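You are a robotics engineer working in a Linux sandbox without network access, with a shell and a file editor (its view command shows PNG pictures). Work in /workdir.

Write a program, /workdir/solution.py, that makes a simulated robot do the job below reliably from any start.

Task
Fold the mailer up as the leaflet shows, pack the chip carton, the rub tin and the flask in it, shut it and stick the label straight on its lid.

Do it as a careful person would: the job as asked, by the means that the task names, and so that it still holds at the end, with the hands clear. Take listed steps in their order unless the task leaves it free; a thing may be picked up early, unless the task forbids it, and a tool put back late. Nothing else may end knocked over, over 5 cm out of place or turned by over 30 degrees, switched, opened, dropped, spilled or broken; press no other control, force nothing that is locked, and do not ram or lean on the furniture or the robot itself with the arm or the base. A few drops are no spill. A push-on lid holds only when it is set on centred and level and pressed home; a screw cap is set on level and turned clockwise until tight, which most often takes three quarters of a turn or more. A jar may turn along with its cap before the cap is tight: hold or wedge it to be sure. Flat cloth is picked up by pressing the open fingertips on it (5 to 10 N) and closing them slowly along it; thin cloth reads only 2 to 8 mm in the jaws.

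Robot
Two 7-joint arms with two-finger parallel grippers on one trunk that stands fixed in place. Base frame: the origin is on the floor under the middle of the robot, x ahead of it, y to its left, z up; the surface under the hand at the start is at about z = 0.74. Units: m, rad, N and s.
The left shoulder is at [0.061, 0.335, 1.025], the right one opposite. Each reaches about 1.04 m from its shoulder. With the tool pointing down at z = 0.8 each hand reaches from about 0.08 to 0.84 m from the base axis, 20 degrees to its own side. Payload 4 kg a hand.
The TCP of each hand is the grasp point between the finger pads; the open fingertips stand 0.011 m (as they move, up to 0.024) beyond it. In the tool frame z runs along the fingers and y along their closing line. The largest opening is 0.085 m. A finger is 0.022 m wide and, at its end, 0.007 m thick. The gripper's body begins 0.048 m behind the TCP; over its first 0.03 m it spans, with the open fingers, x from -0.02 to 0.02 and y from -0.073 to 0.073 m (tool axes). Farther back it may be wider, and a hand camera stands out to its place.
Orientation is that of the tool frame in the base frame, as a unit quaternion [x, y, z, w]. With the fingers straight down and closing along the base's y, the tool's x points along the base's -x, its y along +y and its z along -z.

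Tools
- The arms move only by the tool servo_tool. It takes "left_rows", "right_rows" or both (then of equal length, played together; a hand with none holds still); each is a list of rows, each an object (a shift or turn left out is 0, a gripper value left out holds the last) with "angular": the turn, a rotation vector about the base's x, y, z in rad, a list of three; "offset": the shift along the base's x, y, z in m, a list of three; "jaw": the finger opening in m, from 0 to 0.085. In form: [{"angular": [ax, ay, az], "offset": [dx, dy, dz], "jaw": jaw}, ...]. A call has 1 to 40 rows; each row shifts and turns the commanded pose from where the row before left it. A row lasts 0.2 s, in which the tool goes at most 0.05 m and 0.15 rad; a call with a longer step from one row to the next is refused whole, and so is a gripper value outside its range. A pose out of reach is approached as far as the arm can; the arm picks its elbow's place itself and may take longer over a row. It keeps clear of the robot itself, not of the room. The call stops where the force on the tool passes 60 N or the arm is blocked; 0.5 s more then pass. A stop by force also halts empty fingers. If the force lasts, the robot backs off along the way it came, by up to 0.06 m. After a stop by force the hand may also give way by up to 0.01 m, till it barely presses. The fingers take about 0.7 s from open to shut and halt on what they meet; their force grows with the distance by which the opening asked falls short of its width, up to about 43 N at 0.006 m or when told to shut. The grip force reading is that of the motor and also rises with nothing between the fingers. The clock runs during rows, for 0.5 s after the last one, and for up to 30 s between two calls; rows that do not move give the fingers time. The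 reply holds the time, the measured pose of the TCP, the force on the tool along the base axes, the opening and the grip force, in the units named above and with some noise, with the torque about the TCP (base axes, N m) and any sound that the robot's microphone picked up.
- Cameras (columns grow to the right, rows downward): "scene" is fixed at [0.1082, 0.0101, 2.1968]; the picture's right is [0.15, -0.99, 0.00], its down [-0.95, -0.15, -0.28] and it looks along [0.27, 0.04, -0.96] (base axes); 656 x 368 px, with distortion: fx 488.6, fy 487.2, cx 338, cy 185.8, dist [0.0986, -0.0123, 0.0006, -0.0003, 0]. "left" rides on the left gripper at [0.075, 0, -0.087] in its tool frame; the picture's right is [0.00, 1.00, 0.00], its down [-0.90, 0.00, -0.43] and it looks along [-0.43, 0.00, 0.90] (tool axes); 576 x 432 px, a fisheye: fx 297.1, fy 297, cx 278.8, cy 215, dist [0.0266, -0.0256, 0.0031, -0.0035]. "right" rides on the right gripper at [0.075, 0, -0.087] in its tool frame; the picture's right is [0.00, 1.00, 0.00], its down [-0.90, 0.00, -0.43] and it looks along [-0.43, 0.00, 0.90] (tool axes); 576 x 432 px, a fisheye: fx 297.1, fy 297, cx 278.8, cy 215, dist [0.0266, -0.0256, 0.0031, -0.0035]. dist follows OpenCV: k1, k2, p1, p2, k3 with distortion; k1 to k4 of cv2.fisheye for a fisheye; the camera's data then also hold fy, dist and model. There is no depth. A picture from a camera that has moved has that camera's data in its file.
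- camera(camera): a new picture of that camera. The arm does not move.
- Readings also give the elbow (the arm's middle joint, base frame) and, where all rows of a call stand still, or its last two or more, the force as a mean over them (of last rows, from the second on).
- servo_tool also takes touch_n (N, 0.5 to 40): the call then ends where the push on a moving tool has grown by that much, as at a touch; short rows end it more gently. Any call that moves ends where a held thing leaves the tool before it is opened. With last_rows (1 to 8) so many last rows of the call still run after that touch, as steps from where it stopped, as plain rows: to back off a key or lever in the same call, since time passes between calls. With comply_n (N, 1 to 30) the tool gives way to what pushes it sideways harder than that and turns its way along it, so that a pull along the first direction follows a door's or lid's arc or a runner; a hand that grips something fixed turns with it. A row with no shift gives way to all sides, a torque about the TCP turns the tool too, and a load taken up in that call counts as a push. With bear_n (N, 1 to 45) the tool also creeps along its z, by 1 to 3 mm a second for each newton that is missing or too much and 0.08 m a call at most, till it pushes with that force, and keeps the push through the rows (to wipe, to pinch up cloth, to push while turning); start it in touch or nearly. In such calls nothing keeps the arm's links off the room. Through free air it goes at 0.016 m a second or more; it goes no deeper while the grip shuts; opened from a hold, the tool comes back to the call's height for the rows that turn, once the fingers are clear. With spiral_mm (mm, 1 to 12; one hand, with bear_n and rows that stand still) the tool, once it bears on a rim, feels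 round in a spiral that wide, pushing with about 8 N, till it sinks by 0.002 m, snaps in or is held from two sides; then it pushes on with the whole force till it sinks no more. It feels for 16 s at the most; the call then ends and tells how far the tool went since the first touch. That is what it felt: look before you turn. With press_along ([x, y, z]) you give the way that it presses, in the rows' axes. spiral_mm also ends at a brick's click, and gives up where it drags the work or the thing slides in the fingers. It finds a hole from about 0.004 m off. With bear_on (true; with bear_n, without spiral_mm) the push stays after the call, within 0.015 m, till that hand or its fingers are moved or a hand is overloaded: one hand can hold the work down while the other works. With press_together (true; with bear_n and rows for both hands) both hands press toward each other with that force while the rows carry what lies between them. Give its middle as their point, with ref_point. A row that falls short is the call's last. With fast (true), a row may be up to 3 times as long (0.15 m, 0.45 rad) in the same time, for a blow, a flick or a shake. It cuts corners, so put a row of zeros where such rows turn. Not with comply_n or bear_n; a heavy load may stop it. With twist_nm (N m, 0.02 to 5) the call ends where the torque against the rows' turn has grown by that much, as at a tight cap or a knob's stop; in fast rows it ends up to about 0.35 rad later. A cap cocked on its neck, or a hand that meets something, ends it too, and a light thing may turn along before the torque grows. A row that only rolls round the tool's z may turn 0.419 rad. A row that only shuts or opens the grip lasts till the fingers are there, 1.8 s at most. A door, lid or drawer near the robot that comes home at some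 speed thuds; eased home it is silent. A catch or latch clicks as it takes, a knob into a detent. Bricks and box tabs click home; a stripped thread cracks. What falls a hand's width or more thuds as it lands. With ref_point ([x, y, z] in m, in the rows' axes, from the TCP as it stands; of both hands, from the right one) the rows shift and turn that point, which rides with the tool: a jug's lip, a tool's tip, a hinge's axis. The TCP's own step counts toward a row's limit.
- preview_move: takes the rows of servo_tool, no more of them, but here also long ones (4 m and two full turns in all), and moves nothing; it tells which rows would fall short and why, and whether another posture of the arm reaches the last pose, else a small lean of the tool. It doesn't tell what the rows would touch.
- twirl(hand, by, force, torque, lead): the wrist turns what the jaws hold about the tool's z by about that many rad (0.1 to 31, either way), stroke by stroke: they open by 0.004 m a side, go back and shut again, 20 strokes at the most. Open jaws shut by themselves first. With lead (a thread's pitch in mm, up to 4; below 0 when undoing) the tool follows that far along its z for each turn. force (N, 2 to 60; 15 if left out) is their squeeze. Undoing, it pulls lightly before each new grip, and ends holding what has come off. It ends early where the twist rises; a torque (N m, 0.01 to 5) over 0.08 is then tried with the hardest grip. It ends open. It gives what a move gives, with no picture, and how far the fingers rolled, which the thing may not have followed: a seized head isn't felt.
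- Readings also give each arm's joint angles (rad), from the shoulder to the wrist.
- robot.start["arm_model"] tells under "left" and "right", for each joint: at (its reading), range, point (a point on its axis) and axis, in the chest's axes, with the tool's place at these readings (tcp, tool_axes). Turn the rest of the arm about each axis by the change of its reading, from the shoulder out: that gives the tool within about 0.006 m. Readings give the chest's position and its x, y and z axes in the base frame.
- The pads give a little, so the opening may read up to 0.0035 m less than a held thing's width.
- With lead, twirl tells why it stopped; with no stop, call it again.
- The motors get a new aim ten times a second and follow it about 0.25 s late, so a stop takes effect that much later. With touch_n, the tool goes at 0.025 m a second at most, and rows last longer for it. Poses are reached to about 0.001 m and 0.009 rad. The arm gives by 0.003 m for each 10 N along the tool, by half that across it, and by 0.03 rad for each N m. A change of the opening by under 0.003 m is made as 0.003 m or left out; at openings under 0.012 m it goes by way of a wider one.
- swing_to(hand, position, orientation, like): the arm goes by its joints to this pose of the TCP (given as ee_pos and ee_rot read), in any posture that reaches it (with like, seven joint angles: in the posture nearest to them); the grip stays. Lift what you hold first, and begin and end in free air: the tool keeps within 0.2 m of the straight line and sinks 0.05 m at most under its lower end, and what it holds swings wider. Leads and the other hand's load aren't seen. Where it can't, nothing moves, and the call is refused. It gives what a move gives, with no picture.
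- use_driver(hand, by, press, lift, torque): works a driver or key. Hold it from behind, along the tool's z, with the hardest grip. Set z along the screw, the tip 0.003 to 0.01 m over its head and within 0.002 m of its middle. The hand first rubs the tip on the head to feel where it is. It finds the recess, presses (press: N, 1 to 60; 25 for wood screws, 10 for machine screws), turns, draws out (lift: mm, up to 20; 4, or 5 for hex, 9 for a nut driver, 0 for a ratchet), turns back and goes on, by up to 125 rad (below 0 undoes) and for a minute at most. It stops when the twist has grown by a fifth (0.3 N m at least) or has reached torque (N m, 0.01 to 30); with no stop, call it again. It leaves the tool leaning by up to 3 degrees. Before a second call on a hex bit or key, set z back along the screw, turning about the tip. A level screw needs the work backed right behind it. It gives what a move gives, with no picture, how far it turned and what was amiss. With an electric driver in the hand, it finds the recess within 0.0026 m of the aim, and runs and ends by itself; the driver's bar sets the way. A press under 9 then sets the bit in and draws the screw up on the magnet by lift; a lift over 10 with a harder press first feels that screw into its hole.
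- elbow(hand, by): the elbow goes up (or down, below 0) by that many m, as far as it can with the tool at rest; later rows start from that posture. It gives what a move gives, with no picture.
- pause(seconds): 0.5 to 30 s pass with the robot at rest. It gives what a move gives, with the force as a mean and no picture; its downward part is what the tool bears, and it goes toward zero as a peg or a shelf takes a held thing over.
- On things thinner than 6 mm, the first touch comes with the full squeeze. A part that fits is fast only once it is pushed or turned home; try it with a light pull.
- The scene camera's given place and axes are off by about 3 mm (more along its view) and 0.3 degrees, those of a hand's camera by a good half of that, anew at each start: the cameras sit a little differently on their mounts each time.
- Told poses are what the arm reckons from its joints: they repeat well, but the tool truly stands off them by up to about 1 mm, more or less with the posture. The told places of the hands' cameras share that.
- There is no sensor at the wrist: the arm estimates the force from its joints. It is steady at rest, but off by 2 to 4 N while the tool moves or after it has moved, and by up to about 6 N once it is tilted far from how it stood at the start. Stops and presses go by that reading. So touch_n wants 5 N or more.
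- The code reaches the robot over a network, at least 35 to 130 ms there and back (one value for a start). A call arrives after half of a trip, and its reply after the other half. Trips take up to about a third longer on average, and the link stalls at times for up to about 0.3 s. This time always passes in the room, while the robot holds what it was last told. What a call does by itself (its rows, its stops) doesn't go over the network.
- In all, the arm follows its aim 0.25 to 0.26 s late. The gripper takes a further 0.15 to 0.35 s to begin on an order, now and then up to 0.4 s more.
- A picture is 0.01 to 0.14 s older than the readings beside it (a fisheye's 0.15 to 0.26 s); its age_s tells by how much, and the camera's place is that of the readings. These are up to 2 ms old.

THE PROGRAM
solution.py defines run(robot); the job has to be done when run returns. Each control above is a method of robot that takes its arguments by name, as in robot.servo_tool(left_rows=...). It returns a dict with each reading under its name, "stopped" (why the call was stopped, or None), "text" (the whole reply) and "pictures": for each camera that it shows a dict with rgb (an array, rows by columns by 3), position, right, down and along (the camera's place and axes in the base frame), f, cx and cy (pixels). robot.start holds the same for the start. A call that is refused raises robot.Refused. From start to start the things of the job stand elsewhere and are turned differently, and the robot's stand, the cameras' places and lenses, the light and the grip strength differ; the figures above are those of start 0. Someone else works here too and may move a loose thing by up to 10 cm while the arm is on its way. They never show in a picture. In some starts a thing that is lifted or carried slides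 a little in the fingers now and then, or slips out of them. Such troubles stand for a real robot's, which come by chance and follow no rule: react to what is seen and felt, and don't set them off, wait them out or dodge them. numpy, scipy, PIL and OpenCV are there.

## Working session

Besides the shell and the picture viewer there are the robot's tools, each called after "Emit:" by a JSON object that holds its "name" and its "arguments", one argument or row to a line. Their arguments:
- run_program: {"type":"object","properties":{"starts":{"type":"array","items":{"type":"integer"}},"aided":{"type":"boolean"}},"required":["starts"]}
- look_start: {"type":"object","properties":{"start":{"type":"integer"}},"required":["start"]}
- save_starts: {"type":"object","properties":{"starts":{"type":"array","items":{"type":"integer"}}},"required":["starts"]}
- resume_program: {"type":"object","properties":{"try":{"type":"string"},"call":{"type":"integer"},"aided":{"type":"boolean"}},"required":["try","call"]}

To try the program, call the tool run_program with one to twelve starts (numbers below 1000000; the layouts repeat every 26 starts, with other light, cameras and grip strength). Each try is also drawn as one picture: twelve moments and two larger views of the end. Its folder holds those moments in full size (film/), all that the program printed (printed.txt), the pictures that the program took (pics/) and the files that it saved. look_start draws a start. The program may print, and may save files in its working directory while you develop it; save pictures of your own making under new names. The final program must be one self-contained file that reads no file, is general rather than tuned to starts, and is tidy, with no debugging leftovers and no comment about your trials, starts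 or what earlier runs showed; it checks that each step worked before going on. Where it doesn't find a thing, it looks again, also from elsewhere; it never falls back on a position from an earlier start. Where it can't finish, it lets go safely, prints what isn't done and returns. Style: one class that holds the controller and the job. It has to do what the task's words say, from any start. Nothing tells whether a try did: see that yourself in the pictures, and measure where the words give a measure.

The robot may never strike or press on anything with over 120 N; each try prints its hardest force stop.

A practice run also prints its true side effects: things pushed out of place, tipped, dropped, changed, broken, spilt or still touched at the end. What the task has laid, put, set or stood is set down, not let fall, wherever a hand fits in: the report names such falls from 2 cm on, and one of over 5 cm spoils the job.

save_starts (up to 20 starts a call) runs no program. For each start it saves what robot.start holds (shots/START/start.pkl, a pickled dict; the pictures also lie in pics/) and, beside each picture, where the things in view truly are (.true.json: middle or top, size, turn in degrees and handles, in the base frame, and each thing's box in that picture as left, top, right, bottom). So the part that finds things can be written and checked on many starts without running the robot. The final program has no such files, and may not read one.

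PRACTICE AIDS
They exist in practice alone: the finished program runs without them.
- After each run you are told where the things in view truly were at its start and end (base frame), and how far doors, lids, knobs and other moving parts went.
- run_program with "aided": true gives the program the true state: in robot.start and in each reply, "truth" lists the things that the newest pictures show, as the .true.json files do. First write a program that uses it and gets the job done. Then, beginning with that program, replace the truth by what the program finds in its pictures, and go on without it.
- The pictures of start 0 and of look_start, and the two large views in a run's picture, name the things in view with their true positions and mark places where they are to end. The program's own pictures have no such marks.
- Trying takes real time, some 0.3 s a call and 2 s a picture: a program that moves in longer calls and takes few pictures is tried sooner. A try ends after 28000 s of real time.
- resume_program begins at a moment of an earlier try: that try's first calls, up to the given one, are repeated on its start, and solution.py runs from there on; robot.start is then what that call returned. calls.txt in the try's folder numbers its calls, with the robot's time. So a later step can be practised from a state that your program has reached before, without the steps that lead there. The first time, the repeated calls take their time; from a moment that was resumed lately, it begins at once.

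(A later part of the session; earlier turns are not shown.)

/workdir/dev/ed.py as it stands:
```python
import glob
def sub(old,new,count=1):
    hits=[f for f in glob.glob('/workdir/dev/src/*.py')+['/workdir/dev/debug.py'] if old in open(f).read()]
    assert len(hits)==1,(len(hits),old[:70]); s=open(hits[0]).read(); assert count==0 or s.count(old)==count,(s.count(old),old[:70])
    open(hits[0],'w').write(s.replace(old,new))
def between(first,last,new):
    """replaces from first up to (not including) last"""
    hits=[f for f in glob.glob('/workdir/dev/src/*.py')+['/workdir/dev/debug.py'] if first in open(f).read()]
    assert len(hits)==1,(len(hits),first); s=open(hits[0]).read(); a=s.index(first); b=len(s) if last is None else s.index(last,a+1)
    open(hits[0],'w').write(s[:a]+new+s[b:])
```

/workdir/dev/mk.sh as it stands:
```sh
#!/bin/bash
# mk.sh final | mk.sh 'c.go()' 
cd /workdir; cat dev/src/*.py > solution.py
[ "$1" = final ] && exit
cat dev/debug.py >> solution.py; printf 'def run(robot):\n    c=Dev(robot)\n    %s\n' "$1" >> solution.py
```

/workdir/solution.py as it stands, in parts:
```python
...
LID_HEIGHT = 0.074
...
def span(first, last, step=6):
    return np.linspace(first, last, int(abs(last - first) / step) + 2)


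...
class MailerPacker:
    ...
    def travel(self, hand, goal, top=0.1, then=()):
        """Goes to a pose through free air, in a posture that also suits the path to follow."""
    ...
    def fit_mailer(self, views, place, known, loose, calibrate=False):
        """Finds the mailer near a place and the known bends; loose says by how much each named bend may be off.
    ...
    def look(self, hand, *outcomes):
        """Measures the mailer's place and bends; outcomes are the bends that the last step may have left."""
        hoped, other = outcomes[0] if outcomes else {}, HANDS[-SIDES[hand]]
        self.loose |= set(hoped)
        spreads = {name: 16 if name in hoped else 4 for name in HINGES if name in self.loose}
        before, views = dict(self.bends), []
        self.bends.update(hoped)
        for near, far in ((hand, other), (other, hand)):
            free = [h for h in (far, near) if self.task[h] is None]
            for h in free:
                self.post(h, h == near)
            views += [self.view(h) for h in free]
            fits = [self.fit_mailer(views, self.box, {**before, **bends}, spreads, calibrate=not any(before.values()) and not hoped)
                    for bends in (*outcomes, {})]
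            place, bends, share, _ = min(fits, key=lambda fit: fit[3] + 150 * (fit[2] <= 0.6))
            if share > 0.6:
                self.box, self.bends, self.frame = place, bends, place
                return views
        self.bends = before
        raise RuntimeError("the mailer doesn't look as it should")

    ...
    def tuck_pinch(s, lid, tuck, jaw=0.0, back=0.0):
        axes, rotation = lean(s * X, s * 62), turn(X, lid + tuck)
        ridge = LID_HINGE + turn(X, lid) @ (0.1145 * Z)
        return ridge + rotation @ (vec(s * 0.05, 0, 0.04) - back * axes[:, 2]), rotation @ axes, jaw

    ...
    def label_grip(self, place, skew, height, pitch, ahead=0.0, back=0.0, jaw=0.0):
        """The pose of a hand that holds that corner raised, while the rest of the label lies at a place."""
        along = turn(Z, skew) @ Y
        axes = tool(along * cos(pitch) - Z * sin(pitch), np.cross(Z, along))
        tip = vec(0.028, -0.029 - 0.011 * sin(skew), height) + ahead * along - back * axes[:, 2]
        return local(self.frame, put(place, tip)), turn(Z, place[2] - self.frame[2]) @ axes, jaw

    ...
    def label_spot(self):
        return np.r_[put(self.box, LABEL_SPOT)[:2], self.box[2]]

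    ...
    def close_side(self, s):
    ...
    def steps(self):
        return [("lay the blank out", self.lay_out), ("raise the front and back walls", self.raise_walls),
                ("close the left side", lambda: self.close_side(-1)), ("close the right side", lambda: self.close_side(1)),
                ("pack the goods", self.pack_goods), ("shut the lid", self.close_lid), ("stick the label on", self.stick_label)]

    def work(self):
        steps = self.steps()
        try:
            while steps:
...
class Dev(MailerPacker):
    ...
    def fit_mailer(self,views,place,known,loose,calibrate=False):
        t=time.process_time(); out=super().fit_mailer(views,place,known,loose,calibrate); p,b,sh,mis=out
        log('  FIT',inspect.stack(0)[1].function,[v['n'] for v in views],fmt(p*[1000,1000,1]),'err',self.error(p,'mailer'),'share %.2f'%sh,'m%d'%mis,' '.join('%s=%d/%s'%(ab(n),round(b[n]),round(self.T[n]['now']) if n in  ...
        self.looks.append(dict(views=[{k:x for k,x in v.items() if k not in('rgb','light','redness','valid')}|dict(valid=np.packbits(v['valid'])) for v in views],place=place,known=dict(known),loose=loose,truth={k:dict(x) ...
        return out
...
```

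```bash
cd /workdir/dev; cat src/3_sight.py; cat src/4_look.py | head -5; cat debug.py; cat S
```

```text
    # Seeing

    def view(self, hand):
        """A picture from a hand's camera, its colours relative to the table's and the robot masked out."""
        self.pause(0.5)
        picture = self.robot.camera(camera=hand)["pictures"][hand]
        view = {key: np.array(picture[key]) for key in ("f", "fy", "cx", "cy", "dist", "position")}
        view.update(hand=hand, axes=np.column_stack([picture["right"], picture["down"], picture["along"]]))
        view = remount(view, self.mounts[hand])
        rgb = picture["rgb"].astype(np.float32) + 4
        rows, columns = np.indices(rgb.shape[:2])
        across, down = (columns - view["cx"]) / view["f"], (rows - view["cy"]) / view["f"]
        valid = down < 0.05
        if self.now[hand + "_opening"] > 0.07:
            valid = (down < 0.11) | ((abs(across) < 3.2 * self.now[hand + "_opening"]) & (down < 0.53))
        valid = (valid & (np.hypot(across, down) < 0.96)).astype(np.uint8)
        for centre, radius in zip(*self.arm(HANDS[-SIDES[hand]])):
            ray = centre - view["position"]
            if unit(ray) @ view["axes"][:, 2] > 0.2:
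                size = 1.3 * view["f"] * radius / np.linalg.norm(ray)
                cv2.circle(valid, project(view, centre).astype(int).tolist(), int(size) + 2, 0, -1)
        view["valid"] = valid > 0
        pixels = project(view, grid((0.4, -0.5), (0.72, 0.5), 0.012)).reshape(-1, 2)
        colours = sample(rgb, pixels)[sample(valid, pixels) > 0.99]
        colours = colours[colours[:, 0] < 1.3 * colours[:, 1]]
        if len(colours) > 150:
            self.table_colour[hand] = np.median(colours[colours[:, 1] > 0.6 * np.percentile(colours[:, 1], 80)], 0)
        view["rgb"] = rgb / self.table_colour[hand]
        view["light"], view["redness"], _ = tints(cv2.GaussianBlur(view["rgb"], (0, 0), 0.8))
        return view

    @staticmethod
    def mosaic(views, cells):
        """The colours at the cells of a map, mostly from the nearest view, and which cells were seen."""
        colours, weights = 0, 0
        for view in views:
            pixels = project(view, cells)
            weight = (sample(view["valid"], pixels) > 0.99) / np.linalg.norm(cells - view["position"], axis=-1) ** 10
            colours, weights = colours + weight[..., None] * sample(view["rgb"], pixels), weights + weight
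        return (colours + 1e-9) / (weights[..., None] + 1e-9), weights > 0

    @staticmethod
    def edges(view, rims, image, inside, outside, reach):
        """Pairs the rim points on a model's silhouette with the nearest edges of the image.

        Returns the points' indices, the edges' pixels and normals, and how many points were tried.
        """
        low, high, ahead = project(view, np.hstack(rims))
        normal = (ahead - low)[:, ::-1] * [1, -1]
        normal /= np.linalg.norm(normal, axis=1, keepdims=True) + 1e-9
        mask, middle = silhouette(view, rims), (low + high) / 2
        sense = np.round(sample(mask, middle - 4 * normal) - sample(mask, middle + 4 * normal))
        normal *= sense[:, None]
        face = (((high - low) * normal).sum(1) > 0).astype(int)
        pixel = np.where(face[:, None], high, low)
        tried = np.flatnonzero((sense != 0) & (sample(mask, pixel + 1.5 * normal) < 0.5)
                               & (sample(view["valid"], pixel + 4 * normal) > 0.99)
                               & (sample(view["valid"], pixel - 4 * normal) > 0.99))
        steps = np.arange(-reach, reach + 0.1, 0.5)
        line = pixel[tried, None] + steps[:, None] * normal[tried, None]
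        out = normal[tried, None]
        drop = sample(image, line - 1.2 * out) - sample(image, line + 1.2 * out)
        proper = (sample(inside, line - 3 * out) > 0.5) & (sample(outside, line + 3 * out) > 0.5)
        best = np.argmax(drop * proper * (1 - 0.3 * abs(steps) / reach), 1)
        peak = drop[np.arange(len(best)), best]
        found = proper[np.arange(len(best)), best] & (peak > 0.06) & (abs(steps[best]) < reach)
        weight = np.maximum(drop - 0.6 * peak[:, None], 0) * (abs(steps - steps[best, None]) < 2.6)
        offset = (weight @ steps) / (weight.sum(1) + 1e-9)
        kept = tried[found]
        return (face[kept], kept), pixel[kept] + offset[found, None] * normal[kept], normal[kept], len(tried)

    def align(self, views, images, model, guess, spread, calibrate=False):
        """Fits the values of a model, which gives rims, to the edges in views.

        Returns the values, their uncertainty and the share of the silhouette that lies on edges.
        With calibrate, the cameras' mounting errors are fitted too, and kept.
        """
        n = len(guess)
        first = np.r_[guess, np.zeros(12 * calibrate)]
        prior = np.diag(1 / np.r_[spread, np.ones(12 * calibrate)] ** 2)
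        if calibrate:
            prior[n:, n:] = self.mount_information
        nudges = np.diag(np.r_[spread, np.full(12 * calibrate, 0.002)] * 0.01)

        def cameras(values):
            errors = dict(zip(SIDES, values[n:].reshape(2, -1)))
            return [remount(view, errors[view["hand"]]) for view in views] if calibrate else views

        def misses(values, pairs):
            points = np.hstack(model(values[:n]))
            return np.concatenate([((project(view, points[index]) - pixel) * normal).sum(1)
                                   for view, (index, pixel, normal, _) in zip(cameras(values), pairs)])

        values = first.copy()
        for reach in (10, 7, 5, 4, 4):
            rims = model(values[:n])
            pairs = [self.edges(view, rims, *image, reach) for view, image in zip(cameras(values), images)]
            miss = misses(values, pairs)
            slopes = np.array([(misses(values + d, pairs) - miss) / d.sum() for d in nudges]).T
            step = np.zeros(len(values))
            for _ in range(6):
                weighted = slopes.T * 0.5 / (1 + ((miss + slopes @ step) / (0.25 * reach)) ** 2) ** 2
                information = weighted @ slopes + prior
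                step = -np.linalg.solve(information, weighted @ miss + prior @ (values - first))
            values += step
        covariance = np.linalg.inv(information)
        share = np.sum(abs(miss + slopes @ step) < 1.5) / max(sum(pair[3] for pair in pairs), 30)
        if calibrate and share > 0.6:
            self.mount_information = np.linalg.inv(covariance[n:, n:])
            for hand, error in zip(SIDES, values[n:].reshape(2, -1)):
                self.mounts[hand] += error
            views[:] = cameras(values)
        return values[:n], np.sqrt(np.diag(covariance))[:n], share

    def fit_mailer(self, views, place, known, loose, calibrate=False):
        """Finds the mailer near a place and the known bends; loose says by how much each named bend may be off.

        Returns its place, its bends, the share of its outline that the views bear out, and a misfit
        by which fits to the same views can be ranked.
        """
        def bends(values):
            return {**known, **dict(zip(loose, values[3:]))}

        def model(values):
            return folded(RIMS, values[:3], bends(values))

        def mismatch(values):
            rims = model(values)
            gain = sum(v[silhouette(view, rims)].sum() for view, v in zip(views, votes))
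            return -gain + 25 * np.abs((values - guess) / spread).sum()

        votes = [view["valid"] * ((view["redness"] > 0.35) - 1.0 * (view["redness"] < 0.2) * (view["light"] > 0.3))
                 for view in views]
        guess = np.r_[place, [known[name] for name in loose]]
        spread = np.r_[0.02, 0.02, 8, list(loose.values())]
        values, least = guess, mismatch(guess)
        for scale in (2, 1, 0.5, 0.25, 0.12):
            for _ in range(8):
                before = least
                for step in np.diag(spread * scale):
                    for trial in (values + step, values - step):
                        if (cost := mismatch(trial)) < least:
                            values, least = trial, cost
                            break
                if least == before:
                    break
        images = [(view["rgb"][..., 0] - view["rgb"][..., 1], view["redness"] > 0.35,
                   (view["redness"] < 0.25) & (view["light"] > 0.3)) for view in views]
        values, doubt, share = self.align(views, images, model, values, np.minimum(spread, 10), calibrate)
        sure = max(doubt[:2]) < 0.0015 and doubt[2] < 0.8
        return vec(*values[:2], wrap(values[2])), bends(values), share * sure, mismatch(values)

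    def find_blank(self, views):
        cells = grid((0.05, -0.55), (1.0, 0.55), 0.006)
        redness = tints(self.mosaic(views, cells)[0])[1]
        scores, yaws = match(cells, redness > 0.35, list(OUTLINES.values()), 0.03, range(-180, 180, 5))
        best = np.unravel_index(scores.argmax(), scores.shape)
        place, _, share, _ = self.fit_mailer(views, vec(*cells[best][:2], yaws[best]), self.bends, {}, calibrate=True)
        if share > 0.6:
            self.box = place

    def find_table(self, views):
        """Notes the table's front and left edges."""
        def edge(cells, axis, outward):
            colours, seen = self.mosaic(views, cells)
            rise = cv2.Sobel(np.log(colours[..., 1] + 0.05), cv2.CV_64F, axis, 1 - axis)
            bare = cv2.erode((seen & (tints(colours)[1] < 0.2)).astype(np.uint8), np.ones((5, 5)))
            share = ((abs(rise) > 0.3) * bare).sum(1 - axis) / np.maximum(bare.sum(1 - axis), 40)
            places = outward * np.take(cells[..., axis], 0, 1 - axis)
            end_of_view = places[bare.any(1 - axis)].max()
            return outward * (places[share > 0.55].min(initial=end_of_view) + 0.002)

        self.front = edge(grid((0.12, -0.5), (0.48, 0.5), 0.004), 0, -1)
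        self.left = edge(grid((self.front + 0.02, 0.4), (self.front + 0.45, 0.8), 0.004), 1, 1)

    def find_leaflet(self, views):
        """Notes the ends of the leaflet's foot, before which the table is free."""
        cells = grid((self.front + 0.38, -0.55), (self.front + 0.72, 0.45), 0.004)
        colours, seen = self.mosaic(views, cells)
        light, _, yellowness = tints(colours)
        paper = seen * np.maximum(ramp(yellowness, -0.02, -0.07) * ramp(light, 0.6, 0.8), ramp(light, 1.1, 1.25))
        onset = cv2.Sobel(np.maximum.accumulate(cv2.erode(paper, np.ones((2, 2))), 0), cv2.CV_64F, 0, 1)
        scores, yaws = match(cells, onset, [rectangle((0.008, LEAFLET_WIDTH))], 0.008, range(-25, 26))
        best = np.unravel_index(scores.argmax(), scores.shape)
        place = (*cells[best][:2], yaws[best]) if scores[best] > 0.2 else (cells[-1, 0, 0], 0, 0)
        self.foot = put(place, np.outer([-0.5, 0.5], LEAFLET_WIDTH * Y))

    def back(self, y):
        """How far back the table is free."""
        return np.interp(y, self.foot[:, 1], self.foot[:, 0]) - 0.012

    def find_goods(self, views, names):
        """Notes the places of those of the named goods that the views show, and returns their names."""
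        rims = folded(RIMS, self.box, self.bends)
        views = [dict(view, valid=view["valid"] & ~silhouette(view, rims)) for view in views]
        cells = grid((self.front - 0.05, -0.1), (self.front + 0.58, self.left + 0.05), 0.0025, GOODS_HEIGHT - 0.004)
        colours, seen = self.mosaic(views, cells)
        light, redness, yellowness = tints(cv2.GaussianBlur(colours, (0, 0), 0.7))
        glare = ramp(cv2.morphologyEx(light, cv2.MORPH_CLOSE, np.ones((7, 7))), 1.14, 1.24)
        cream = np.maximum(ramp(redness + yellowness, 0.035, 0.075), glare)
        cream *= ramp(light, 0.45, 0.65) * ramp(redness, 0.4, 0.2)
        dark = np.maximum(ramp(light, 0.65, 0.5), ramp(yellowness, 0.25, 0.45))
        dark *= ramp(redness, 0.65, 0.45) * ramp(redness + yellowness, -0.12, -0.04)
        red = ramp(redness, 0.07, 0.18).astype(np.float32)
        ringed = cv2.morphologyEx(red, cv2.MORPH_CLOSE, cv2.getStructuringElement(cv2.MORPH_ELLIPSE, (19, 19)))
        ringed *= ramp(cv2.blur((ringed - red) * ramp(light, 0.45, 0.65), (15, 15)), 0.02, 0.1)
        looks = {"chip carton": (cream, GOODS["chip carton"], 0.57), "rub tin": (dark, GOODS["rub tin"], 0.63),
                 "flask": (ringed, (0.078, GOODS["flask"][1]), 0.7)}
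        shade = np.log(light + 0.05)
        printed = cv2.blur(abs(shade - cv2.GaussianBlur(shade, (0, 0), 2)), (11, 11)) > 0.022  # unlike shadow or glare
        possible = printed & self.on_table(cells, 0.015)
        margins, yaws, found = {}, {}, []
        for name, (evidence, size, least) in looks.items():
            scores, yaws[name] = match(cells, evidence * seen, [rectangle(size)], 0.014, range(0, 180, 3))
            margins[name] = np.maximum(scores - least, 0) * possible
        likeliest = cv2.dilate(np.max(list(margins.values()), 0), np.ones((21, 21)))
        for name in names:
            own = margins[name] * (margins[name] >= likeliest)
            best = np.unravel_index(own.argmax(), own.shape)
            place = vec(*cells[best][:2], yaws[name][best])
            if own[best] > 0 and seen[paint(cells, [put(place, rectangle(np.add(GOODS[name], 0.008)))])].mean() > 0.93:
                self.goods[name] = self.with_cap(views, place) if name == "flask" else place
                found.append(name)
        return found

    def with_cap(self, views, place):
        """The middle of the flask together with its cap, given the middle of its body."""
        def contrast(end):
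            patch = grid((0.046, -0.016), (0.056, 0.0161), 0.001, -TABLE_Z + GOODS_HEIGHT / 2) * [end, 1, 1]
            colours, seen = self.mosaic(views, put(place, patch))
            across = np.diff(cv2.GaussianBlur(colours, (0, 0), 1), axis=1) * (seen[:, 1:] & seen[:, :-1])[..., None]
            return abs(across.mean(0)).sum()

        return np.r_[put(place, 0.009 * max((-1, 1), key=contrast) * X)[:2], place[2]]

    def find_label(self, views):
        """Notes the place of the label on its feeder, its Y pointing away from the end that overhangs."""
        cells = grid((self.front - 0.08, -0.7), (self.foot[0, 0] + 0.02, 0.05), 0.003, FEEDER_HEIGHT)
        colours, seen = self.mosaic(views, cells)
        light, redness, yellowness = tints(colours)
        slate = seen * ramp(light, 0.65, 0.5) * ramp(redness + yellowness, -0.08, -0.2)
        paper = seen * ramp(light, 0.6, 0.8)
        frame = [rectangle((0.12, 0.044), (0, 0.072))] + [rectangle((0.012, 0.074), (s * 0.053, 0.013)) for s in HANDS]
        scores, turned = match(cells, slate, frame, 0.006, range(-180, 180, 4))
        scores += 0.5 * match(cells, paper, [rectangle((0.085, 0.085))], 0.006, [0])[0]
        best = np.unravel_index(scores.argmax(), scores.shape)
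        images = [(view["rgb"][..., 1], view["light"] > 0.7, view["light"] < 0.6) for view in views]
        sheet = rim(rectangle(LABEL, height=FEEDER_HEIGHT), 0.003, 0)
        sheet = sheet[:, sheet[0, :, 1] > -0.022]
        place, _, share = self.align(views, images, lambda values: [put(values, sheet)],
                                     vec(*cells[best][:2], turned[best]), vec(0.01, 0.01, 8))
        if scores[best] > 0.6 and share > 0.5:
            self.label = place
        return scores[best] > 0.6 and share > 0.5

    # Looking round

    def aloft(self, x, y, height, axes, jaw=OPEN):
        """A hand pose that is given by the base frame's x, y and axes."""


# ---------------------------------------------------------------- practice only
import inspect, pickle, os, time, traceback
LOG=open('log.txt','w')
def log(*a): print(*a,file=LOG,flush=True)
def fmt(v,n=0): return ','.join('%.*f'%(n,x) for x in v)
def ab(n): return ''.join(w[0] for w in n.split())
SKIP={'move','run','shift','grip','pause','note','<lambda>','wrapper','achieve','bend','view','swing','<listcomp>'}
STATE=('frame','aim','jaw','task','mounts','mount_information','table_colour','front','left','foot','box','label','goods','packed','bends','loose','sounds','skew','laid')
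class Spy:
    def __init__(s,robot,c): s.r=robot; s.c=c; s.Refused=robot.Refused; s.start=robot.start
    def __getattr__(s,k):
        f=getattr(s.r,k)
        def wrapper(**kw):
            try: r=f(**kw)
            except s.Refused as e: log('REFUSED',k,e); raise
            s.c.spy(k,kw,r); return r
        return wrapper
class Dev(MailerPacker):
    def __init__(self,robot):
        if 'arm_model' not in robot.start: robot.start['arm_model']=pickle.load(open('/workdir/shots/0/start.pkl','rb'))['arm_model']
        self.T={}; self.views={}; self.n=0; self.last={}; self.seen={h:np.zeros(3) for h in SIDES}; self.looks=[]; self.states=[]; self.pics=0
        super().__init__(Spy(robot,self)); self.truth(robot.start)
    def truth(self,r):
        if 'truth' not in r: return
        for t in self.T.values(): t['old']=True
        for t in r['truth']: self.T[t['name'].replace('mailer ','').replace('lid wing','wing').replace('tuck flap','tuck')]=dict(t)
        if 'mailer' in self.T:
            V=turn(Z,self.T['mailer']['yaw'])@Y
            for w,sg in (('back',1),('front',-1)):
                if self.T.get(w+' wall',{'old':1}).get('old'):
                    for n in ('left %s ear'%w,'right %s ear'%w):
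                        t=self.T.get(n)
                        if t and not t.get('old'):
                            a=np.array(t['axis']); th=np.degrees(np.arctan2(a[2],sg*a@V))%180; self.T[w+' wall']=dict(now=th if th<175 else 0)
    def changes(self):
        out=[]
        for n,t in sorted(self.T.items()):
            if 'now' in t and abs(t['now']-self.last.get(n,0))>1.9: self.last[n]=t['now']; out.append('%s=%d'%(ab(n),round(t['now'])))
            if n in GOODS and self.task['left']==n and not t.get('old'):
                P,A=self.measured('left'); q=np.r_[(t['centre']-P)@A*1000,t['tilt']-np.degrees(np.arccos(min(1,-A[2,2])))]
                if 'held' not in self.last or abs(q-self.last['held']).max()>2: self.last['held']=q; out.append('held(%s)'%fmt(q))
            if 'now' not in t and 'centre' in t and n!='inside':
                p=np.r_[np.array(t['centre'])*1000,t['yaw'],t['tilt']]
                if n in self.last and abs(p-self.last[n]).max()>2.5 and (n not in self.task.values() or n=='label'): out.append('%s(%s)'%(n.split()[-1],fmt(p)))
                if n not in self.last or abs(p-self.last[n]).max()>2.5: self.last[n]=p
        return ' '.join(out)
    def spy(self,k,kw,r):
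        self.n+=1; self.truth(r); keep=self.now; self.now={**keep,**r}; r=self.now
        tag='<'.join([f.function for f in inspect.stack(0)[1:9] if f.function not in SKIP][:2])
        hands=[h for h in SIDES if h+'_rows' in kw or kw.get('hand')==h or abs(self.force(h)-self.seen[h]).max()>5]
        for h in hands: self.seen[h]=self.force(h)
        s=[ '%s(%s) F(%s)'%(h[0],fmt(self.tip(h)*1000),fmt(self.force(h)))+(' o%.1f'%(r[h+'_opening']*1000) if 0.0003<r[h+'_opening']<0.084 else '') for h in hands]
        bad=(r['stopped'] or '')[:110]+''.join(l[:200] for l in r['text'].split('\n') if 'out of reach' in l or 'heard' in l)
        if 'as much as' in r['text']: bad='TOUCH'
        if 'reach' in bad: bad+=str([r[h+'_joint angles'] for h in hands])
        ch=self.changes()
        if k not in('pause','camera') or ch or bad or s: log('%d %.0fs'%(self.n,r['time']),tag+('*'+k if k=='swing_to' else ''),*s,'!! '+bad if bad else '','| '+ch if ch else '')
        self.now=keep
    def error(self,p,n,period=360):
        t=self.T.get(n)
        return '?' if t is None else '%s(%s)'%('?'*t.get('old',0),fmt([*(turn(Z,-p[2])[:2,:2]@(p[:2]-t['centre'][:2])*1000),(p[2]-t['yaw']+period/2)%period-period/2],1))
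    def view(self,hand):
        v=super().view(hand); v['n']=self.n; self.views[self.n]=({k:x for k,x in v.items() if k not in('rgb','light','redness','valid')}|dict(valid=np.packbits(v['valid']),colour=self.table_colour[hand],truth={k:dict(x) for k,x in self.T.items()},box=self.box,bends=dict(self.bends))); return v
    def fit_mailer(self,views,place,known,loose,calibrate=False):
        t=time.process_time(); out=super().fit_mailer(views,place,known,loose,calibrate); p,b,sh,mis=out
        log('  FIT',inspect.stack(0)[1].function,[v['n'] for v in views],fmt(p*[1000,1000,1]),'err',self.error(p,'mailer'),'share %.2f'%sh,'m%d'%mis,' '.join('%s=%d/%s'%(ab(n),round(b[n]),round(self.T[n]['now']) if n in self.T else '') for n in loose),'%.1fs'%(time.process_time()-t))
        self.looks.append(dict(views=[{k:x for k,x in v.items() if k not in('rgb','light','redness','valid')}|dict(valid=np.packbits(v['valid'])) for v in views],place=place,known=dict(known),loose=loose,truth={k:dict(x) for k,x in self.T.items()},colour=dict(self.table_colour),out=out))
        return out
    def find_goods(self,views,names):
        f=super().find_goods(views,names); log('  GOODS',[v['n'] for v in views],*['%s:%s'%(n.split()[-1],self.error(self.goods[n],n,180) if n in f else '-') for n in names]); return f
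    def find_label(self,views):
        f=super().find_label(views); log('  LABEL',[v['n'] for v in views],f and self.error(self.label,'label')); return f
    def label_on_lid(self,held):
        p,sure=super().label_on_lid(held); t,m=self.T.get('label'),self.T.get('mailer')
        log('  NOTE label on lid',fmt(p*[1000,1000,1],1),sure,'true',t and m and fmt([*local(vec(*m['centre'][:2],m['yaw']),np.array(t['centre']))*1000,t['yaw']-m['yaw'],t['tilt']])); return p,sure
    def find_leaflet(self,views):
        super().find_leaflet(views); log('  TABLE %.3f %.3f %.3f'%(self.front,self.left,self.back(0)),fmt(self.foot[:,:2].ravel(),3))
    def achieve(self,what,action,*a,**k):
        def act():
            log('== %s @%d %.1fs'%(what,self.n,self.now['time'])); self.states.append((what,self.n,pickle.dumps({k:getattr(self,k) for k in STATE+('T','last') if hasattr(self,k)})))
            try: action()
            except Exception as e: log('TROUBLE',e); raise
        return super().achieve(what,act,*a,**k)
    slips={}
    def watch(self,*hands):
        super().watch(*hands); n=self.task['left']
        if n in self.slips:
            p=vec(*self.slips.pop(n)); _,a,j=self.here('left')
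            self.run('left',[(vec(-0.19,-0.035,0.088),a,j),(vec(p[0],p[1],0.088),a,j),(p,a,j)],0.12); self.grip('left',j+0.02); self.task['left']=None; self.grip('left',j); self.task['left']=n
            raise RuntimeError('emulated slip')
    def restore(self,run,n,at=None):
        st=[s for s in pickle.load(open('/workdir/runs/%s/dev.pkl'%run,'rb'))[1] if s[1]==n][-1]
        D=pickle.loads(st[2]); b=D.pop('back',None); self.__dict__.update(D); self.foot=self.foot if b is None else np.array([[b+0.012,-0.3,0],[b+0.012,0.3,0]]); self.n=at or n
        if at: self.aim={h:self.measured(h) for h in SIDES}
    def go(self,first=0,last=None,extra=None):
        steps=self.steps()[first:last]+([('extra',extra)] if extra else []); self.steps=lambda:list(steps)
        try: self.work()
        except Exception: log('CRASH',traceback.format_exc())
        finally: pickle.dump((self.looks,self.states,self.views),open('dev.pkl','wb')); log('END %.0fs'%self.now['time'])
#!/usr/bin/env python
"""S [runprefix ...] : summary of logs; S -r run a b : lines of calls a..b"""
import sys,glob,re
a=sys.argv[1:]
if a and a[0]=='-r':
    d=glob.glob('/workdir/runs/%s*'%a[1])[0]; n=0
    for l in open(d+'/log.txt'):
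        if l[0].isdigit(): n=int(l.split()[0])
        if int(a[2])<=n<=int(a[3]): print(l.rstrip()[:260])
    sys.exit()
brief='-b' in a; a=[x for x in a if x not in('-b','-f')]
ds=[d for p in a for d in sorted(glob.glob('/workdir/runs/%s*'%p))] or sorted(glob.glob('/workdir/runs/*'))[-1:]
for d in ds:
    print('#',d.split('/')[-1]); crash=False; what=''
    for l in open(d+'/log.txt'):
        l=l.rstrip(); crash|='CRASH' in l
        if l.startswith('=='): what=l[3:]
        if l.startswith('==') and not brief: print(l)
        elif '  FIT' in l:
            if brief and '-f' not in sys.argv: continue
            sh=float(re.search(r'share (\S+)',l).group(1)); e=re.search(r'err \??\((.*?)\)',l); e=[abs(float(x)) for x in e.group(1).split(',')] if e else [0]
            if (not brief and 'watch' not in l) or sh<0.7 or max(e)>2.5: print(re.sub(r' \S+s$','',l).replace('FIT look ','').replace('share ',''))
        elif crash or any(k in l for k in('TROUBLE','REFUSED','END','NOTE')): print(what if 'TROUBLE' in l and brief else '',l[:300])
        elif '!!' in l and 'TOUCH' not in l and not (brief and 'click' in l): print(l[:230])
    print(''.join(l for l in open(d+'/printed.txt') if not l.startswith('Trying'))[:400],end='')
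```

```bash
cd /workdir/dev; ./mk.sh final; awk 'length>120{print FILENAME":"FNR": "$0}' src/*.py; python -m pyflakes ../solution.py 2>&1 | head; python - <<'E'
import re,ast
s=open('/workdir/solution.py').read()
t=ast.parse(s)
names=[n.name for n in ast.walk(t) if isinstance(n,ast.FunctionDef)]+[x.id for n in t.body if isinstance(n,ast.Assign) for tg in n.targets for x in ast.walk(tg) if isinstance(x,ast.Name)]
for n in names:
    if len(re.findall(r'\b'+n+r'\b',s))<2: print('unused',n)
E
```

```text
src/4_look.py:52:             fits = [self.fit_mailer(views, self.box, {**before, **bends}, spreads, calibrate=not any(before.values()) and not hoped)
src/5_table.py:69:         """For each corner and each step of a course, whether the left hand can stand in it and the right one opposite."""
src/5_table.py:244:         """Feels in the mailer for one of the goods that has slipped out above it, and works it flat and off the wall."""
src/6_fold.py:339:         self.travel(hand, self.tuck_pinch(s, lid, tuck, 0.05, 0.06), 0.2, [self.tuck_pinch(s, 0, a) for a in span(0, 100)])
src/7_label.py:31:             return peel + across + lay + [self.label_grip(self.label_spot(), skew, LID_HEIGHT + 0.019, 35, back=0.06)] * 2
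src/8_job.py:65:                      lambda: "click" in self.sounds and self.bends[f"{hand} outer wall"] > 80, hand, rolled, *sprung, tries=5)
src/8_job.py:95:                 ("close the left side", lambda: self.close_side(-1)), ("close the right side", lambda: self.close_side(1)),
src/8_job.py:96:                 ("pack the goods", self.pack_goods), ("shut the lid", self.close_lid), ("stick the label on", self.stick_label)]
python3.13: No module named pyflakes
unused __init__
```

```bash
cd /workdir/dev; cp -r src /tmp/src_before_tidy; python - <<'E'
from ed import *
sub('''            fits = [self.fit_mailer(views, self.box, {**before, **bends}, spreads, calibrate=not any(before.values()) and not hoped)
                    for bends in (*outcomes, {})]''','''            fits = [self.fit_mailer(views, self.box, {**before, **bends}, spreads, flat) for bends in (*outcomes, {})]''')
sub('''        before, views = dict(self.bends), []
        self.bends.update(hoped)
''','''        before, views = dict(self.bends), []
        self.bends.update(hoped)
        flat = not any(self.bends.values())  # the flat blank also serves to calibrate the cameras
''')
sub('''"""For each corner and each step of a course, whether the left hand can stand in it and the right one opposite."""''','''"""For each corner and step of a course, whether the left hand can stand in it and the right one opposite."""''')
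sub('''"""Feels in the mailer for one of the goods that has slipped out above it, and works it flat and off the wall."""''','''"""Feels in the mailer for a thing that has slipped out above it, and works it flat and off the wall."""''')
sub('''        self.travel(hand, self.tuck_pinch(s, lid, tuck, 0.05, 0.06), 0.2, [self.tuck_pinch(s, 0, a) for a in span(0, 100)])''','''        self.travel(hand, self.tuck_pinch(s, lid, tuck, 0.05, 0.06), 0.2,
                    [self.tuck_pinch(s, 0, a) for a in span(0, 100)])''')
sub('''            return peel + across + lay + [self.label_grip(self.label_spot(), skew, LID_HEIGHT + 0.019, 35, back=0.06)] * 2''','''            away = self.label_grip(self.label_spot(), skew, LID_HEIGHT + 0.019, 35, back=0.06)
            return peel + across + lay + [away] * 2''')
sub('''self.bends[f"{hand} outer wall"] > 80, hand, rolled, *sprung, tries=5)''','''self.bends[f"{hand} outer wall"] > 80,
                     hand, rolled, *sprung, tries=5)''')
sub('''        return [("lay the blank out", self.lay_out), ("raise the front and back walls", self.raise_walls),
                ("close the left side", lambda: self.close_side(-1)), ("close the right side", lambda: self.close_side(1)),
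                ("pack the goods", self.pack_goods), ("shut the lid", self.close_lid), ("stick the label on", self.stick_label)]''','''        return [("lay the blank out", self.lay_out),
                ("raise the front and back walls", self.raise_walls),
                ("close the left side", lambda: self.close_side(-1)),
                ("close the right side", lambda: self.close_side(1)),
                ("pack the goods", self.pack_goods),
                ("shut the lid", self.close_lid),
                ("stick the label on", self.stick_label)]''')
E
awk 'length>120{print FILENAME":"FNR": "$0}' src/*.py; ./mk.sh 'c.go(0,9)'; python -c "import ast;ast.parse(open('/workdir/solution.py').read())"; tail -4 ../solution.py; ls ../runs | tail -5
```

```text
        finally: pickle.dump((self.looks,self.states,self.views),open('dev.pkl','wb')); log('END %.0fs'%self.now['time'])
def run(robot):
    c=Dev(robot)
    c.go(0,9)
070_start71
070_start78
071_start78
072_start78
073_start78
```

Emit:
{"name": "run_program", "arguments": {
  "starts": [521,522,526,527,528,529,530,531,532,536,537,542],
  "aided": true
}}

```text
start 521: the program ran to its end; ended at 1138 s after 539 calls; force stops 0; side effects: none; picture: runs/074_start521/film.png
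truly, at the start (base frame, m): mailer middle [0.512, 0.053, 0.741], turned -96.0 degrees; chip carton middle [0.749, 0.39, 0.748], turned -63.0 degrees; mailer inside top [0.516, 0.053, 0.743], turned -96.0 degrees; rub tin middle [0.567, 0.402, 0.748], turned -135.0 degrees; flask middle [0.802, 0.208, 0.748], turned 166.0 degrees; label middle [0.659, -0.302, 0.815], turned -97.0 degrees; mailer right front ear middle [0.408, -0.058, 0.741], turned to -0.0 degrees (shut 90.0, open 0.0); mailer front wall middle [0.419, 0.063, 0.741], turned to 0.0 degrees (shut 90.0, open 0.0); mailer right outer wall middle [0.499, -0.08, 0.741], turned to -0.0 degrees (shut 90.0, open 0.0); mailer right wall top middle [0.495, -0.119, 0.741], turned to 0.0 degrees (shut 90.0, open 0.0); mailer left inner wall middle [0.533, 0.263, 0.741], turned to 0.0 degrees (shut 90.0, open 0.0); mailer left wall top middle [0.529, 0.225, 0.741], turned to 0.0 degrees (shut 90.0, open 0.0); mailer right inner wall middle [0.492, -0.157, 0.741], turned to 0.0 degrees (shut 90.0, open 0.0); mailer left front ear middle [0.432, 0.183, 0.741], turned to -0.0 degrees (shut 90.0, open 0.0); mailer left outer wall middle [0.525, 0.187, 0.741], turned to -0.0 degrees (shut 90.0, open 0.0); mailer right back ear middle [0.593, -0.077, 0.741], turned to 0.0 degrees (shut 90.0, open 0.0)
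truly, at the end (base frame, m): label middle [0.53, 0.075, 0.812], turned -91.0 degrees; mailer right wall top middle [0.53, 0.005, 0.813], turned to 89.0 degrees (shut 90.0, open 0.0); mailer left wall top middle [0.53, 0.195, 0.813], turned to 85.9 degrees (shut 90.0, open 0.0); mailer right outer wall middle [0.53, 0.002, 0.777], turned to 89.6 degrees (shut 90.0, open 0.0); mailer left outer wall middle [0.53, 0.199, 0.777], turned to 89.6 degrees (shut 90.0, open 0.0); mailer right inner wall middle [0.53, 0.009, 0.778], turned to 90.5 degrees (shut 90.0, open 0.0); mailer left inner wall middle [0.53, 0.192, 0.778], turned to 93.5 degrees (shut 90.0, open 0.0); mailer right lid wing middle [0.531, 0.016, 0.784], turned to 96.7 degrees (shut 90.0, open 0.0); label feeder middle [0.694, -0.307, 0.777], turned -97.0 degrees; mailer lid middle [0.531, 0.1, 0.81], turned to 91.5 degrees (shut 90.0, open 0.0); mailer front wall middle [0.471, 0.1, 0.777], turned to 89.4 degrees (shut 90.0, open 0.0); mailer tuck flap middle [0.474, 0.1, 0.776], turned to 88.1 degrees (shut 90.0, open 0.0); mailer back wall middle [0.589, 0.1, 0.777], turned to 90.8 degrees (shut 90.0, open 0.0)
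truly, parts that move: mailer right front ear turns from 90 (shut) to 0 (open) degrees: -0 at the start, -67.5 to 153.6 on the way, 89.5 at the end; mailer front wall turns from 90 (shut) to 0 (open) degrees: 0 at the start, -0.4 to 160.4 on the way, 89.4 at the end; mailer right outer wall turns from 90 (shut) to 0 (open) degrees: -0 at the start, -0.4 to 90.3 on the way, 89.6 at the end; mailer right wall top turns from 90 (shut) to 0 (open) degrees: 0 at the start, -0.9 to 99.7 on the way, 89 at the end; mailer left inner wall turns from 90 (shut) to 0 (open) degrees: 0 at the start, 0 to 111 on the way, 93.5 at the end; mailer left wall top turns from 90 (shut) to 0 (open) degrees: 0 at the start, -0.8 to 90.6 on the way, 85.9 at the end; mailer right inner wall turns from 90 (shut) to 0 (open) degrees: 0 at the start, 0 to 110.5 on the way, 90.5 at the end; mailer left front ear turns from 90 (shut) to 0 (open) degrees: -0 at the start, -67.5 to 153.1 on the way, 89.5 at the end

start 522: the program ran to its end; ended at 1218 s after 554 calls; force stops 0; side effects: none; picture: runs/074_start522/film.png
truly, at the start (base frame, m): mailer middle [0.511, -0.009, 0.741], turned -83.0 degrees; chip carton middle [0.718, 0.249, 0.748], turned -122.0 degrees; mailer inside top [0.515, -0.009, 0.743], turned -83.0 degrees; rub tin middle [0.476, 0.434, 0.748], turned -77.0 degrees; flask middle [0.698, 0.363, 0.748], turned 19.0 degrees; label middle [0.493, -0.425, 0.815], turned -92.0 degrees; mailer left inner wall middle [0.485, 0.2, 0.741], turned to 0.0 degrees (shut 90.0, open 0.0); mailer left wall top middle [0.489, 0.162, 0.741], turned to 0.0 degrees (shut 90.0, open 0.0); mailer left back ear middle [0.588, 0.123, 0.741], turned to 0.0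 degrees (shut 90.0, open 0.0); mailer left outer wall middle [0.494, 0.124, 0.741], turned to -0.0 degrees (shut 90.0, open 0.0); mailer left lid wing middle [0.683, 0.127, 0.741], turned to 0.0 degrees (shut 90.0, open 0.0); mailer right front ear middle [0.434, -0.141, 0.741], turned to -0.0 degrees (shut 90.0, open 0.0); mailer front wall middle [0.418, -0.021, 0.741], turned to 0.0 degrees (shut 90.0, open 0.0); mailer right outer wall middle [0.528, -0.142, 0.741], turned to -0.0 degrees (shut 90.0, open 0.0); mailer right wall top middle [0.533, -0.18, 0.741], turned to 0.0 degrees (shut 90.0, open 0.0); mailer left front ear middle [0.404, 0.1, 0.741], turned to -0.0 degrees (shut 90.0, open 0.0)
truly, at the end (base frame, m): mailer middle [0.533, 0.101, 0.741], turned -91.0 degrees; label middle [0.534, 0.074, 0.812], turned -91.0 degrees; mailer right wall top middle [0.532, 0.006, 0.812], turned to 91.9 degrees (shut 90.0, open 0.0); mailer left wall top middle [0.535, 0.196, 0.813], turned to 89.6 degrees (shut 90.0, open 0.0); mailer right outer wall middle [0.532, 0.002, 0.777], turned to 89.6 degrees (shut 90.0, open 0.0); mailer left outer wall middle [0.535, 0.199, 0.777], turned to 89.6 degrees (shut 90.0, open 0.0); mailer right inner wall middle [0.532, 0.009, 0.777], turned to 87.5 degrees (shut 90.0, open 0.0); mailer left inner wall middle [0.535, 0.192, 0.778], turned to 89.8 degrees (shut 90.0, open 0.0); mailer right lid wing middle [0.534, 0.017, 0.784], turned to 96.4 degrees (shut 90.0, open 0.0); mailer left lid wing middle [0.536, 0.185, 0.784], turned to 95.5 degrees (shut 90.0, open 0.0); label feeder middle [0.528, -0.426, 0.777], turned -92.0 degrees; mailer lid middle [0.534, 0.101, 0.81], turned to 91.5 degrees (shut 90.0, open 0.0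); mailer front wall middle [0.474, 0.102, 0.777], turned to 89.4 degrees (shut 90.0, open 0.0); mailer tuck flap middle [0.477, 0.102, 0.776], turned to 88.1 degrees (shut 90.0, open 0.0); mailer back wall middle [0.592, 0.1, 0.777], turned to 90.8 degrees (shut 90.0, open 0.0)
truly, parts that move: mailer left inner wall turns from 90 (shut) to 0 (open) degrees: 0 at the start, 0 to 111.2 on the way, 89.8 at the end; mailer left wall top turns from 90 (shut) to 0 (open) degrees: 0 at the start, 0 to 93 on the way, 89.6 at the end; mailer left back ear turns from 90 (shut) to 0 (open) degrees: 0 at the start, -66.7 to 148.6 on the way, 89.5 at the end; mailer left outer wall turns from 90 (shut) to 0 (open) degrees: -0 at the start, -0.1 to 90.4 on the way, 89.6 at the end; mailer left lid wing turns from 90 (shut) to 0 (open) degrees: 0 at the start, 0 to 165.7 on the way, 95.5 at the end; mailer right front ear turns from 90 (shut) to 0 (open) degrees: -0 at the start, -66.3 to 154.4 on the way, 89.5 at the end; mailer front wall turns from 90 (shut) to 0 (open) degrees: 0 at the start, -1.5 to 159.8 on the way, 89.4 at the end; mailer right outer wall turns from 90 (shut) to 0 (open) degrees: -0 at the start, -1 to 90.3 on the way, 89.6 at the end

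start 526: the program ran to its end; ended at 1142 s after 527 calls; force stops 0; side effects: none; picture: runs/074_start526/film.png
truly, at the start (base frame, m): mailer middle [0.455, 0.067, 0.741], turned -79.0 degrees; chip carton middle [0.503, 0.451, 0.748], turned 164.0 degrees; mailer inside top [0.459, 0.067, 0.743], turned -79.0 degrees; rub tin middle [0.376, 0.437, 0.748], turned 38.0 degrees; flask middle [0.566, 0.342, 0.748], turned -32.0 degrees; label middle [0.492, -0.365, 0.815], turned -103.0 degrees; mailer front wall middle [0.362, 0.048, 0.741], turned to 0.0 degrees (shut 90.0, open 0.0); mailer right front ear middle [0.387, -0.071, 0.741], turned to -0.0 degrees (shut 90.0, open 0.0); mailer right outer wall middle [0.481, -0.065, 0.741], turned to -0.0 degrees (shut 90.0, open 0.0); mailer right wall top middle [0.489, -0.103, 0.741], turned to 0.0 degrees (shut 90.0, open 0.0); mailer left front ear middle [0.34, 0.167, 0.741], turned to -0.0 degrees (shut 90.0, open 0.0); mailer right inner wall middle [0.496, -0.14, 0.741], turned to 0.0 degrees (shut 90.0, open 0.0); mailer left inner wall middle [0.413, 0.274, 0.741], turned to 0.0 degrees (shut 90.0, open 0.0); mailer back wall middle [0.548, 0.085, 0.741], turned to -0.0 degrees (shut 90.0, open 0.0); mailer right back ear middle [0.57, -0.034, 0.741], turned to 0.0 degrees (shut 90.0, open 0.0); mailer left outer wall middle [0.428, 0.198, 0.741], turned to -0.0 degrees (shut 90.0, open 0.0)
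truly, at the end (base frame, m): mailer middle [0.536, 0.101, 0.741], turned -89.0 degrees; label middle [0.536, 0.076, 0.812], turned -89.0 degrees; mailer right wall top middle [0.537, 0.006, 0.812], turned to 91.5 degrees (shut 90.0, open 0.0); mailer left wall top middle [0.534, 0.196, 0.813], turned to 89.2 degrees (shut 90.0, open 0.0); label feeder middle [0.526, -0.373, 0.777], turned -103.0 degrees; mailer right outer wall middle [0.537, 0.002, 0.777], turned to 89.6 degrees (shut 90.0, open 0.0); mailer left outer wall middle [0.534, 0.199, 0.777], turned to 89.6 degrees (shut 90.0, open 0.0); mailer right inner wall middle [0.537, 0.009, 0.777], turned to 87.9 degrees (shut 90.0, open 0.0); mailer right lid wing middle [0.539, 0.016, 0.784], turned to 94.1 degrees (shut 90.0, open 0.0); mailer left inner wall middle [0.534, 0.192, 0.778], turned to 90.2 degrees (shut 90.0, open 0.0); mailer left lid wing middle [0.536, 0.185, 0.784], turned to 96.7 degrees (shut 90.0, open 0.0); mailer lid middle [0.536, 0.101, 0.81], turned to 91.5 degrees (shut 90.0, open 0.0); mailer front wall middle [0.476, 0.1, 0.777], turned to 89.4 degrees (shut 90.0, open 0.0); mailer tuck flap middle [0.479, 0.1, 0.776], turned to 88.1 degrees (shut 90.0, open 0.0); mailer back wall middle [0.594, 0.102, 0.777], turned to 90.8 degrees (shut 90.0, open 0.0)
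truly, parts that move: mailer front wall turns from 90 (shut) to 0 (open) degrees: 0 at the start, 0 to 159.2 on the way, 89.4 at the end; mailer right front ear turns from 90 (shut) to 0 (open) degrees: -0 at the start, -64.1 to 152.6 on the way, 89.5 at the end; mailer right outer wall turns from 90 (shut) to 0 (open) degrees: -0 at the start, -0.3 to 90.3 on the way, 89.6 at the end; mailer right wall top turns from 90 (shut) to 0 (open) degrees: 0 at the start, -0.9 to 98.7 on the way, 91.5 at the end; mailer left front ear turns from 90 (shut) to 0 (open) degrees: -0 at the start, -64.1 to 154.8 on the way, 89.5 at the end; mailer right inner wall turns from 90 (shut) to 0 (open) degrees: 0 at the start, 0 to 110.3 on the way, 87.9 at the end; mailer left inner wall turns from 90 (shut) to 0 (open) degrees: 0 at the start, 0 to 110.7 on the way, 90.2 at the end; mailer back wall turns from 90 (shut) to 0 (open) degrees: -0 at the start, -0 to 159.2 on the way, 90.8 at the end

start 527: the program ran to its end; ended at 1194 s after 562 calls; force stops 0; side effects: none; picture: runs/074_start527/film.png
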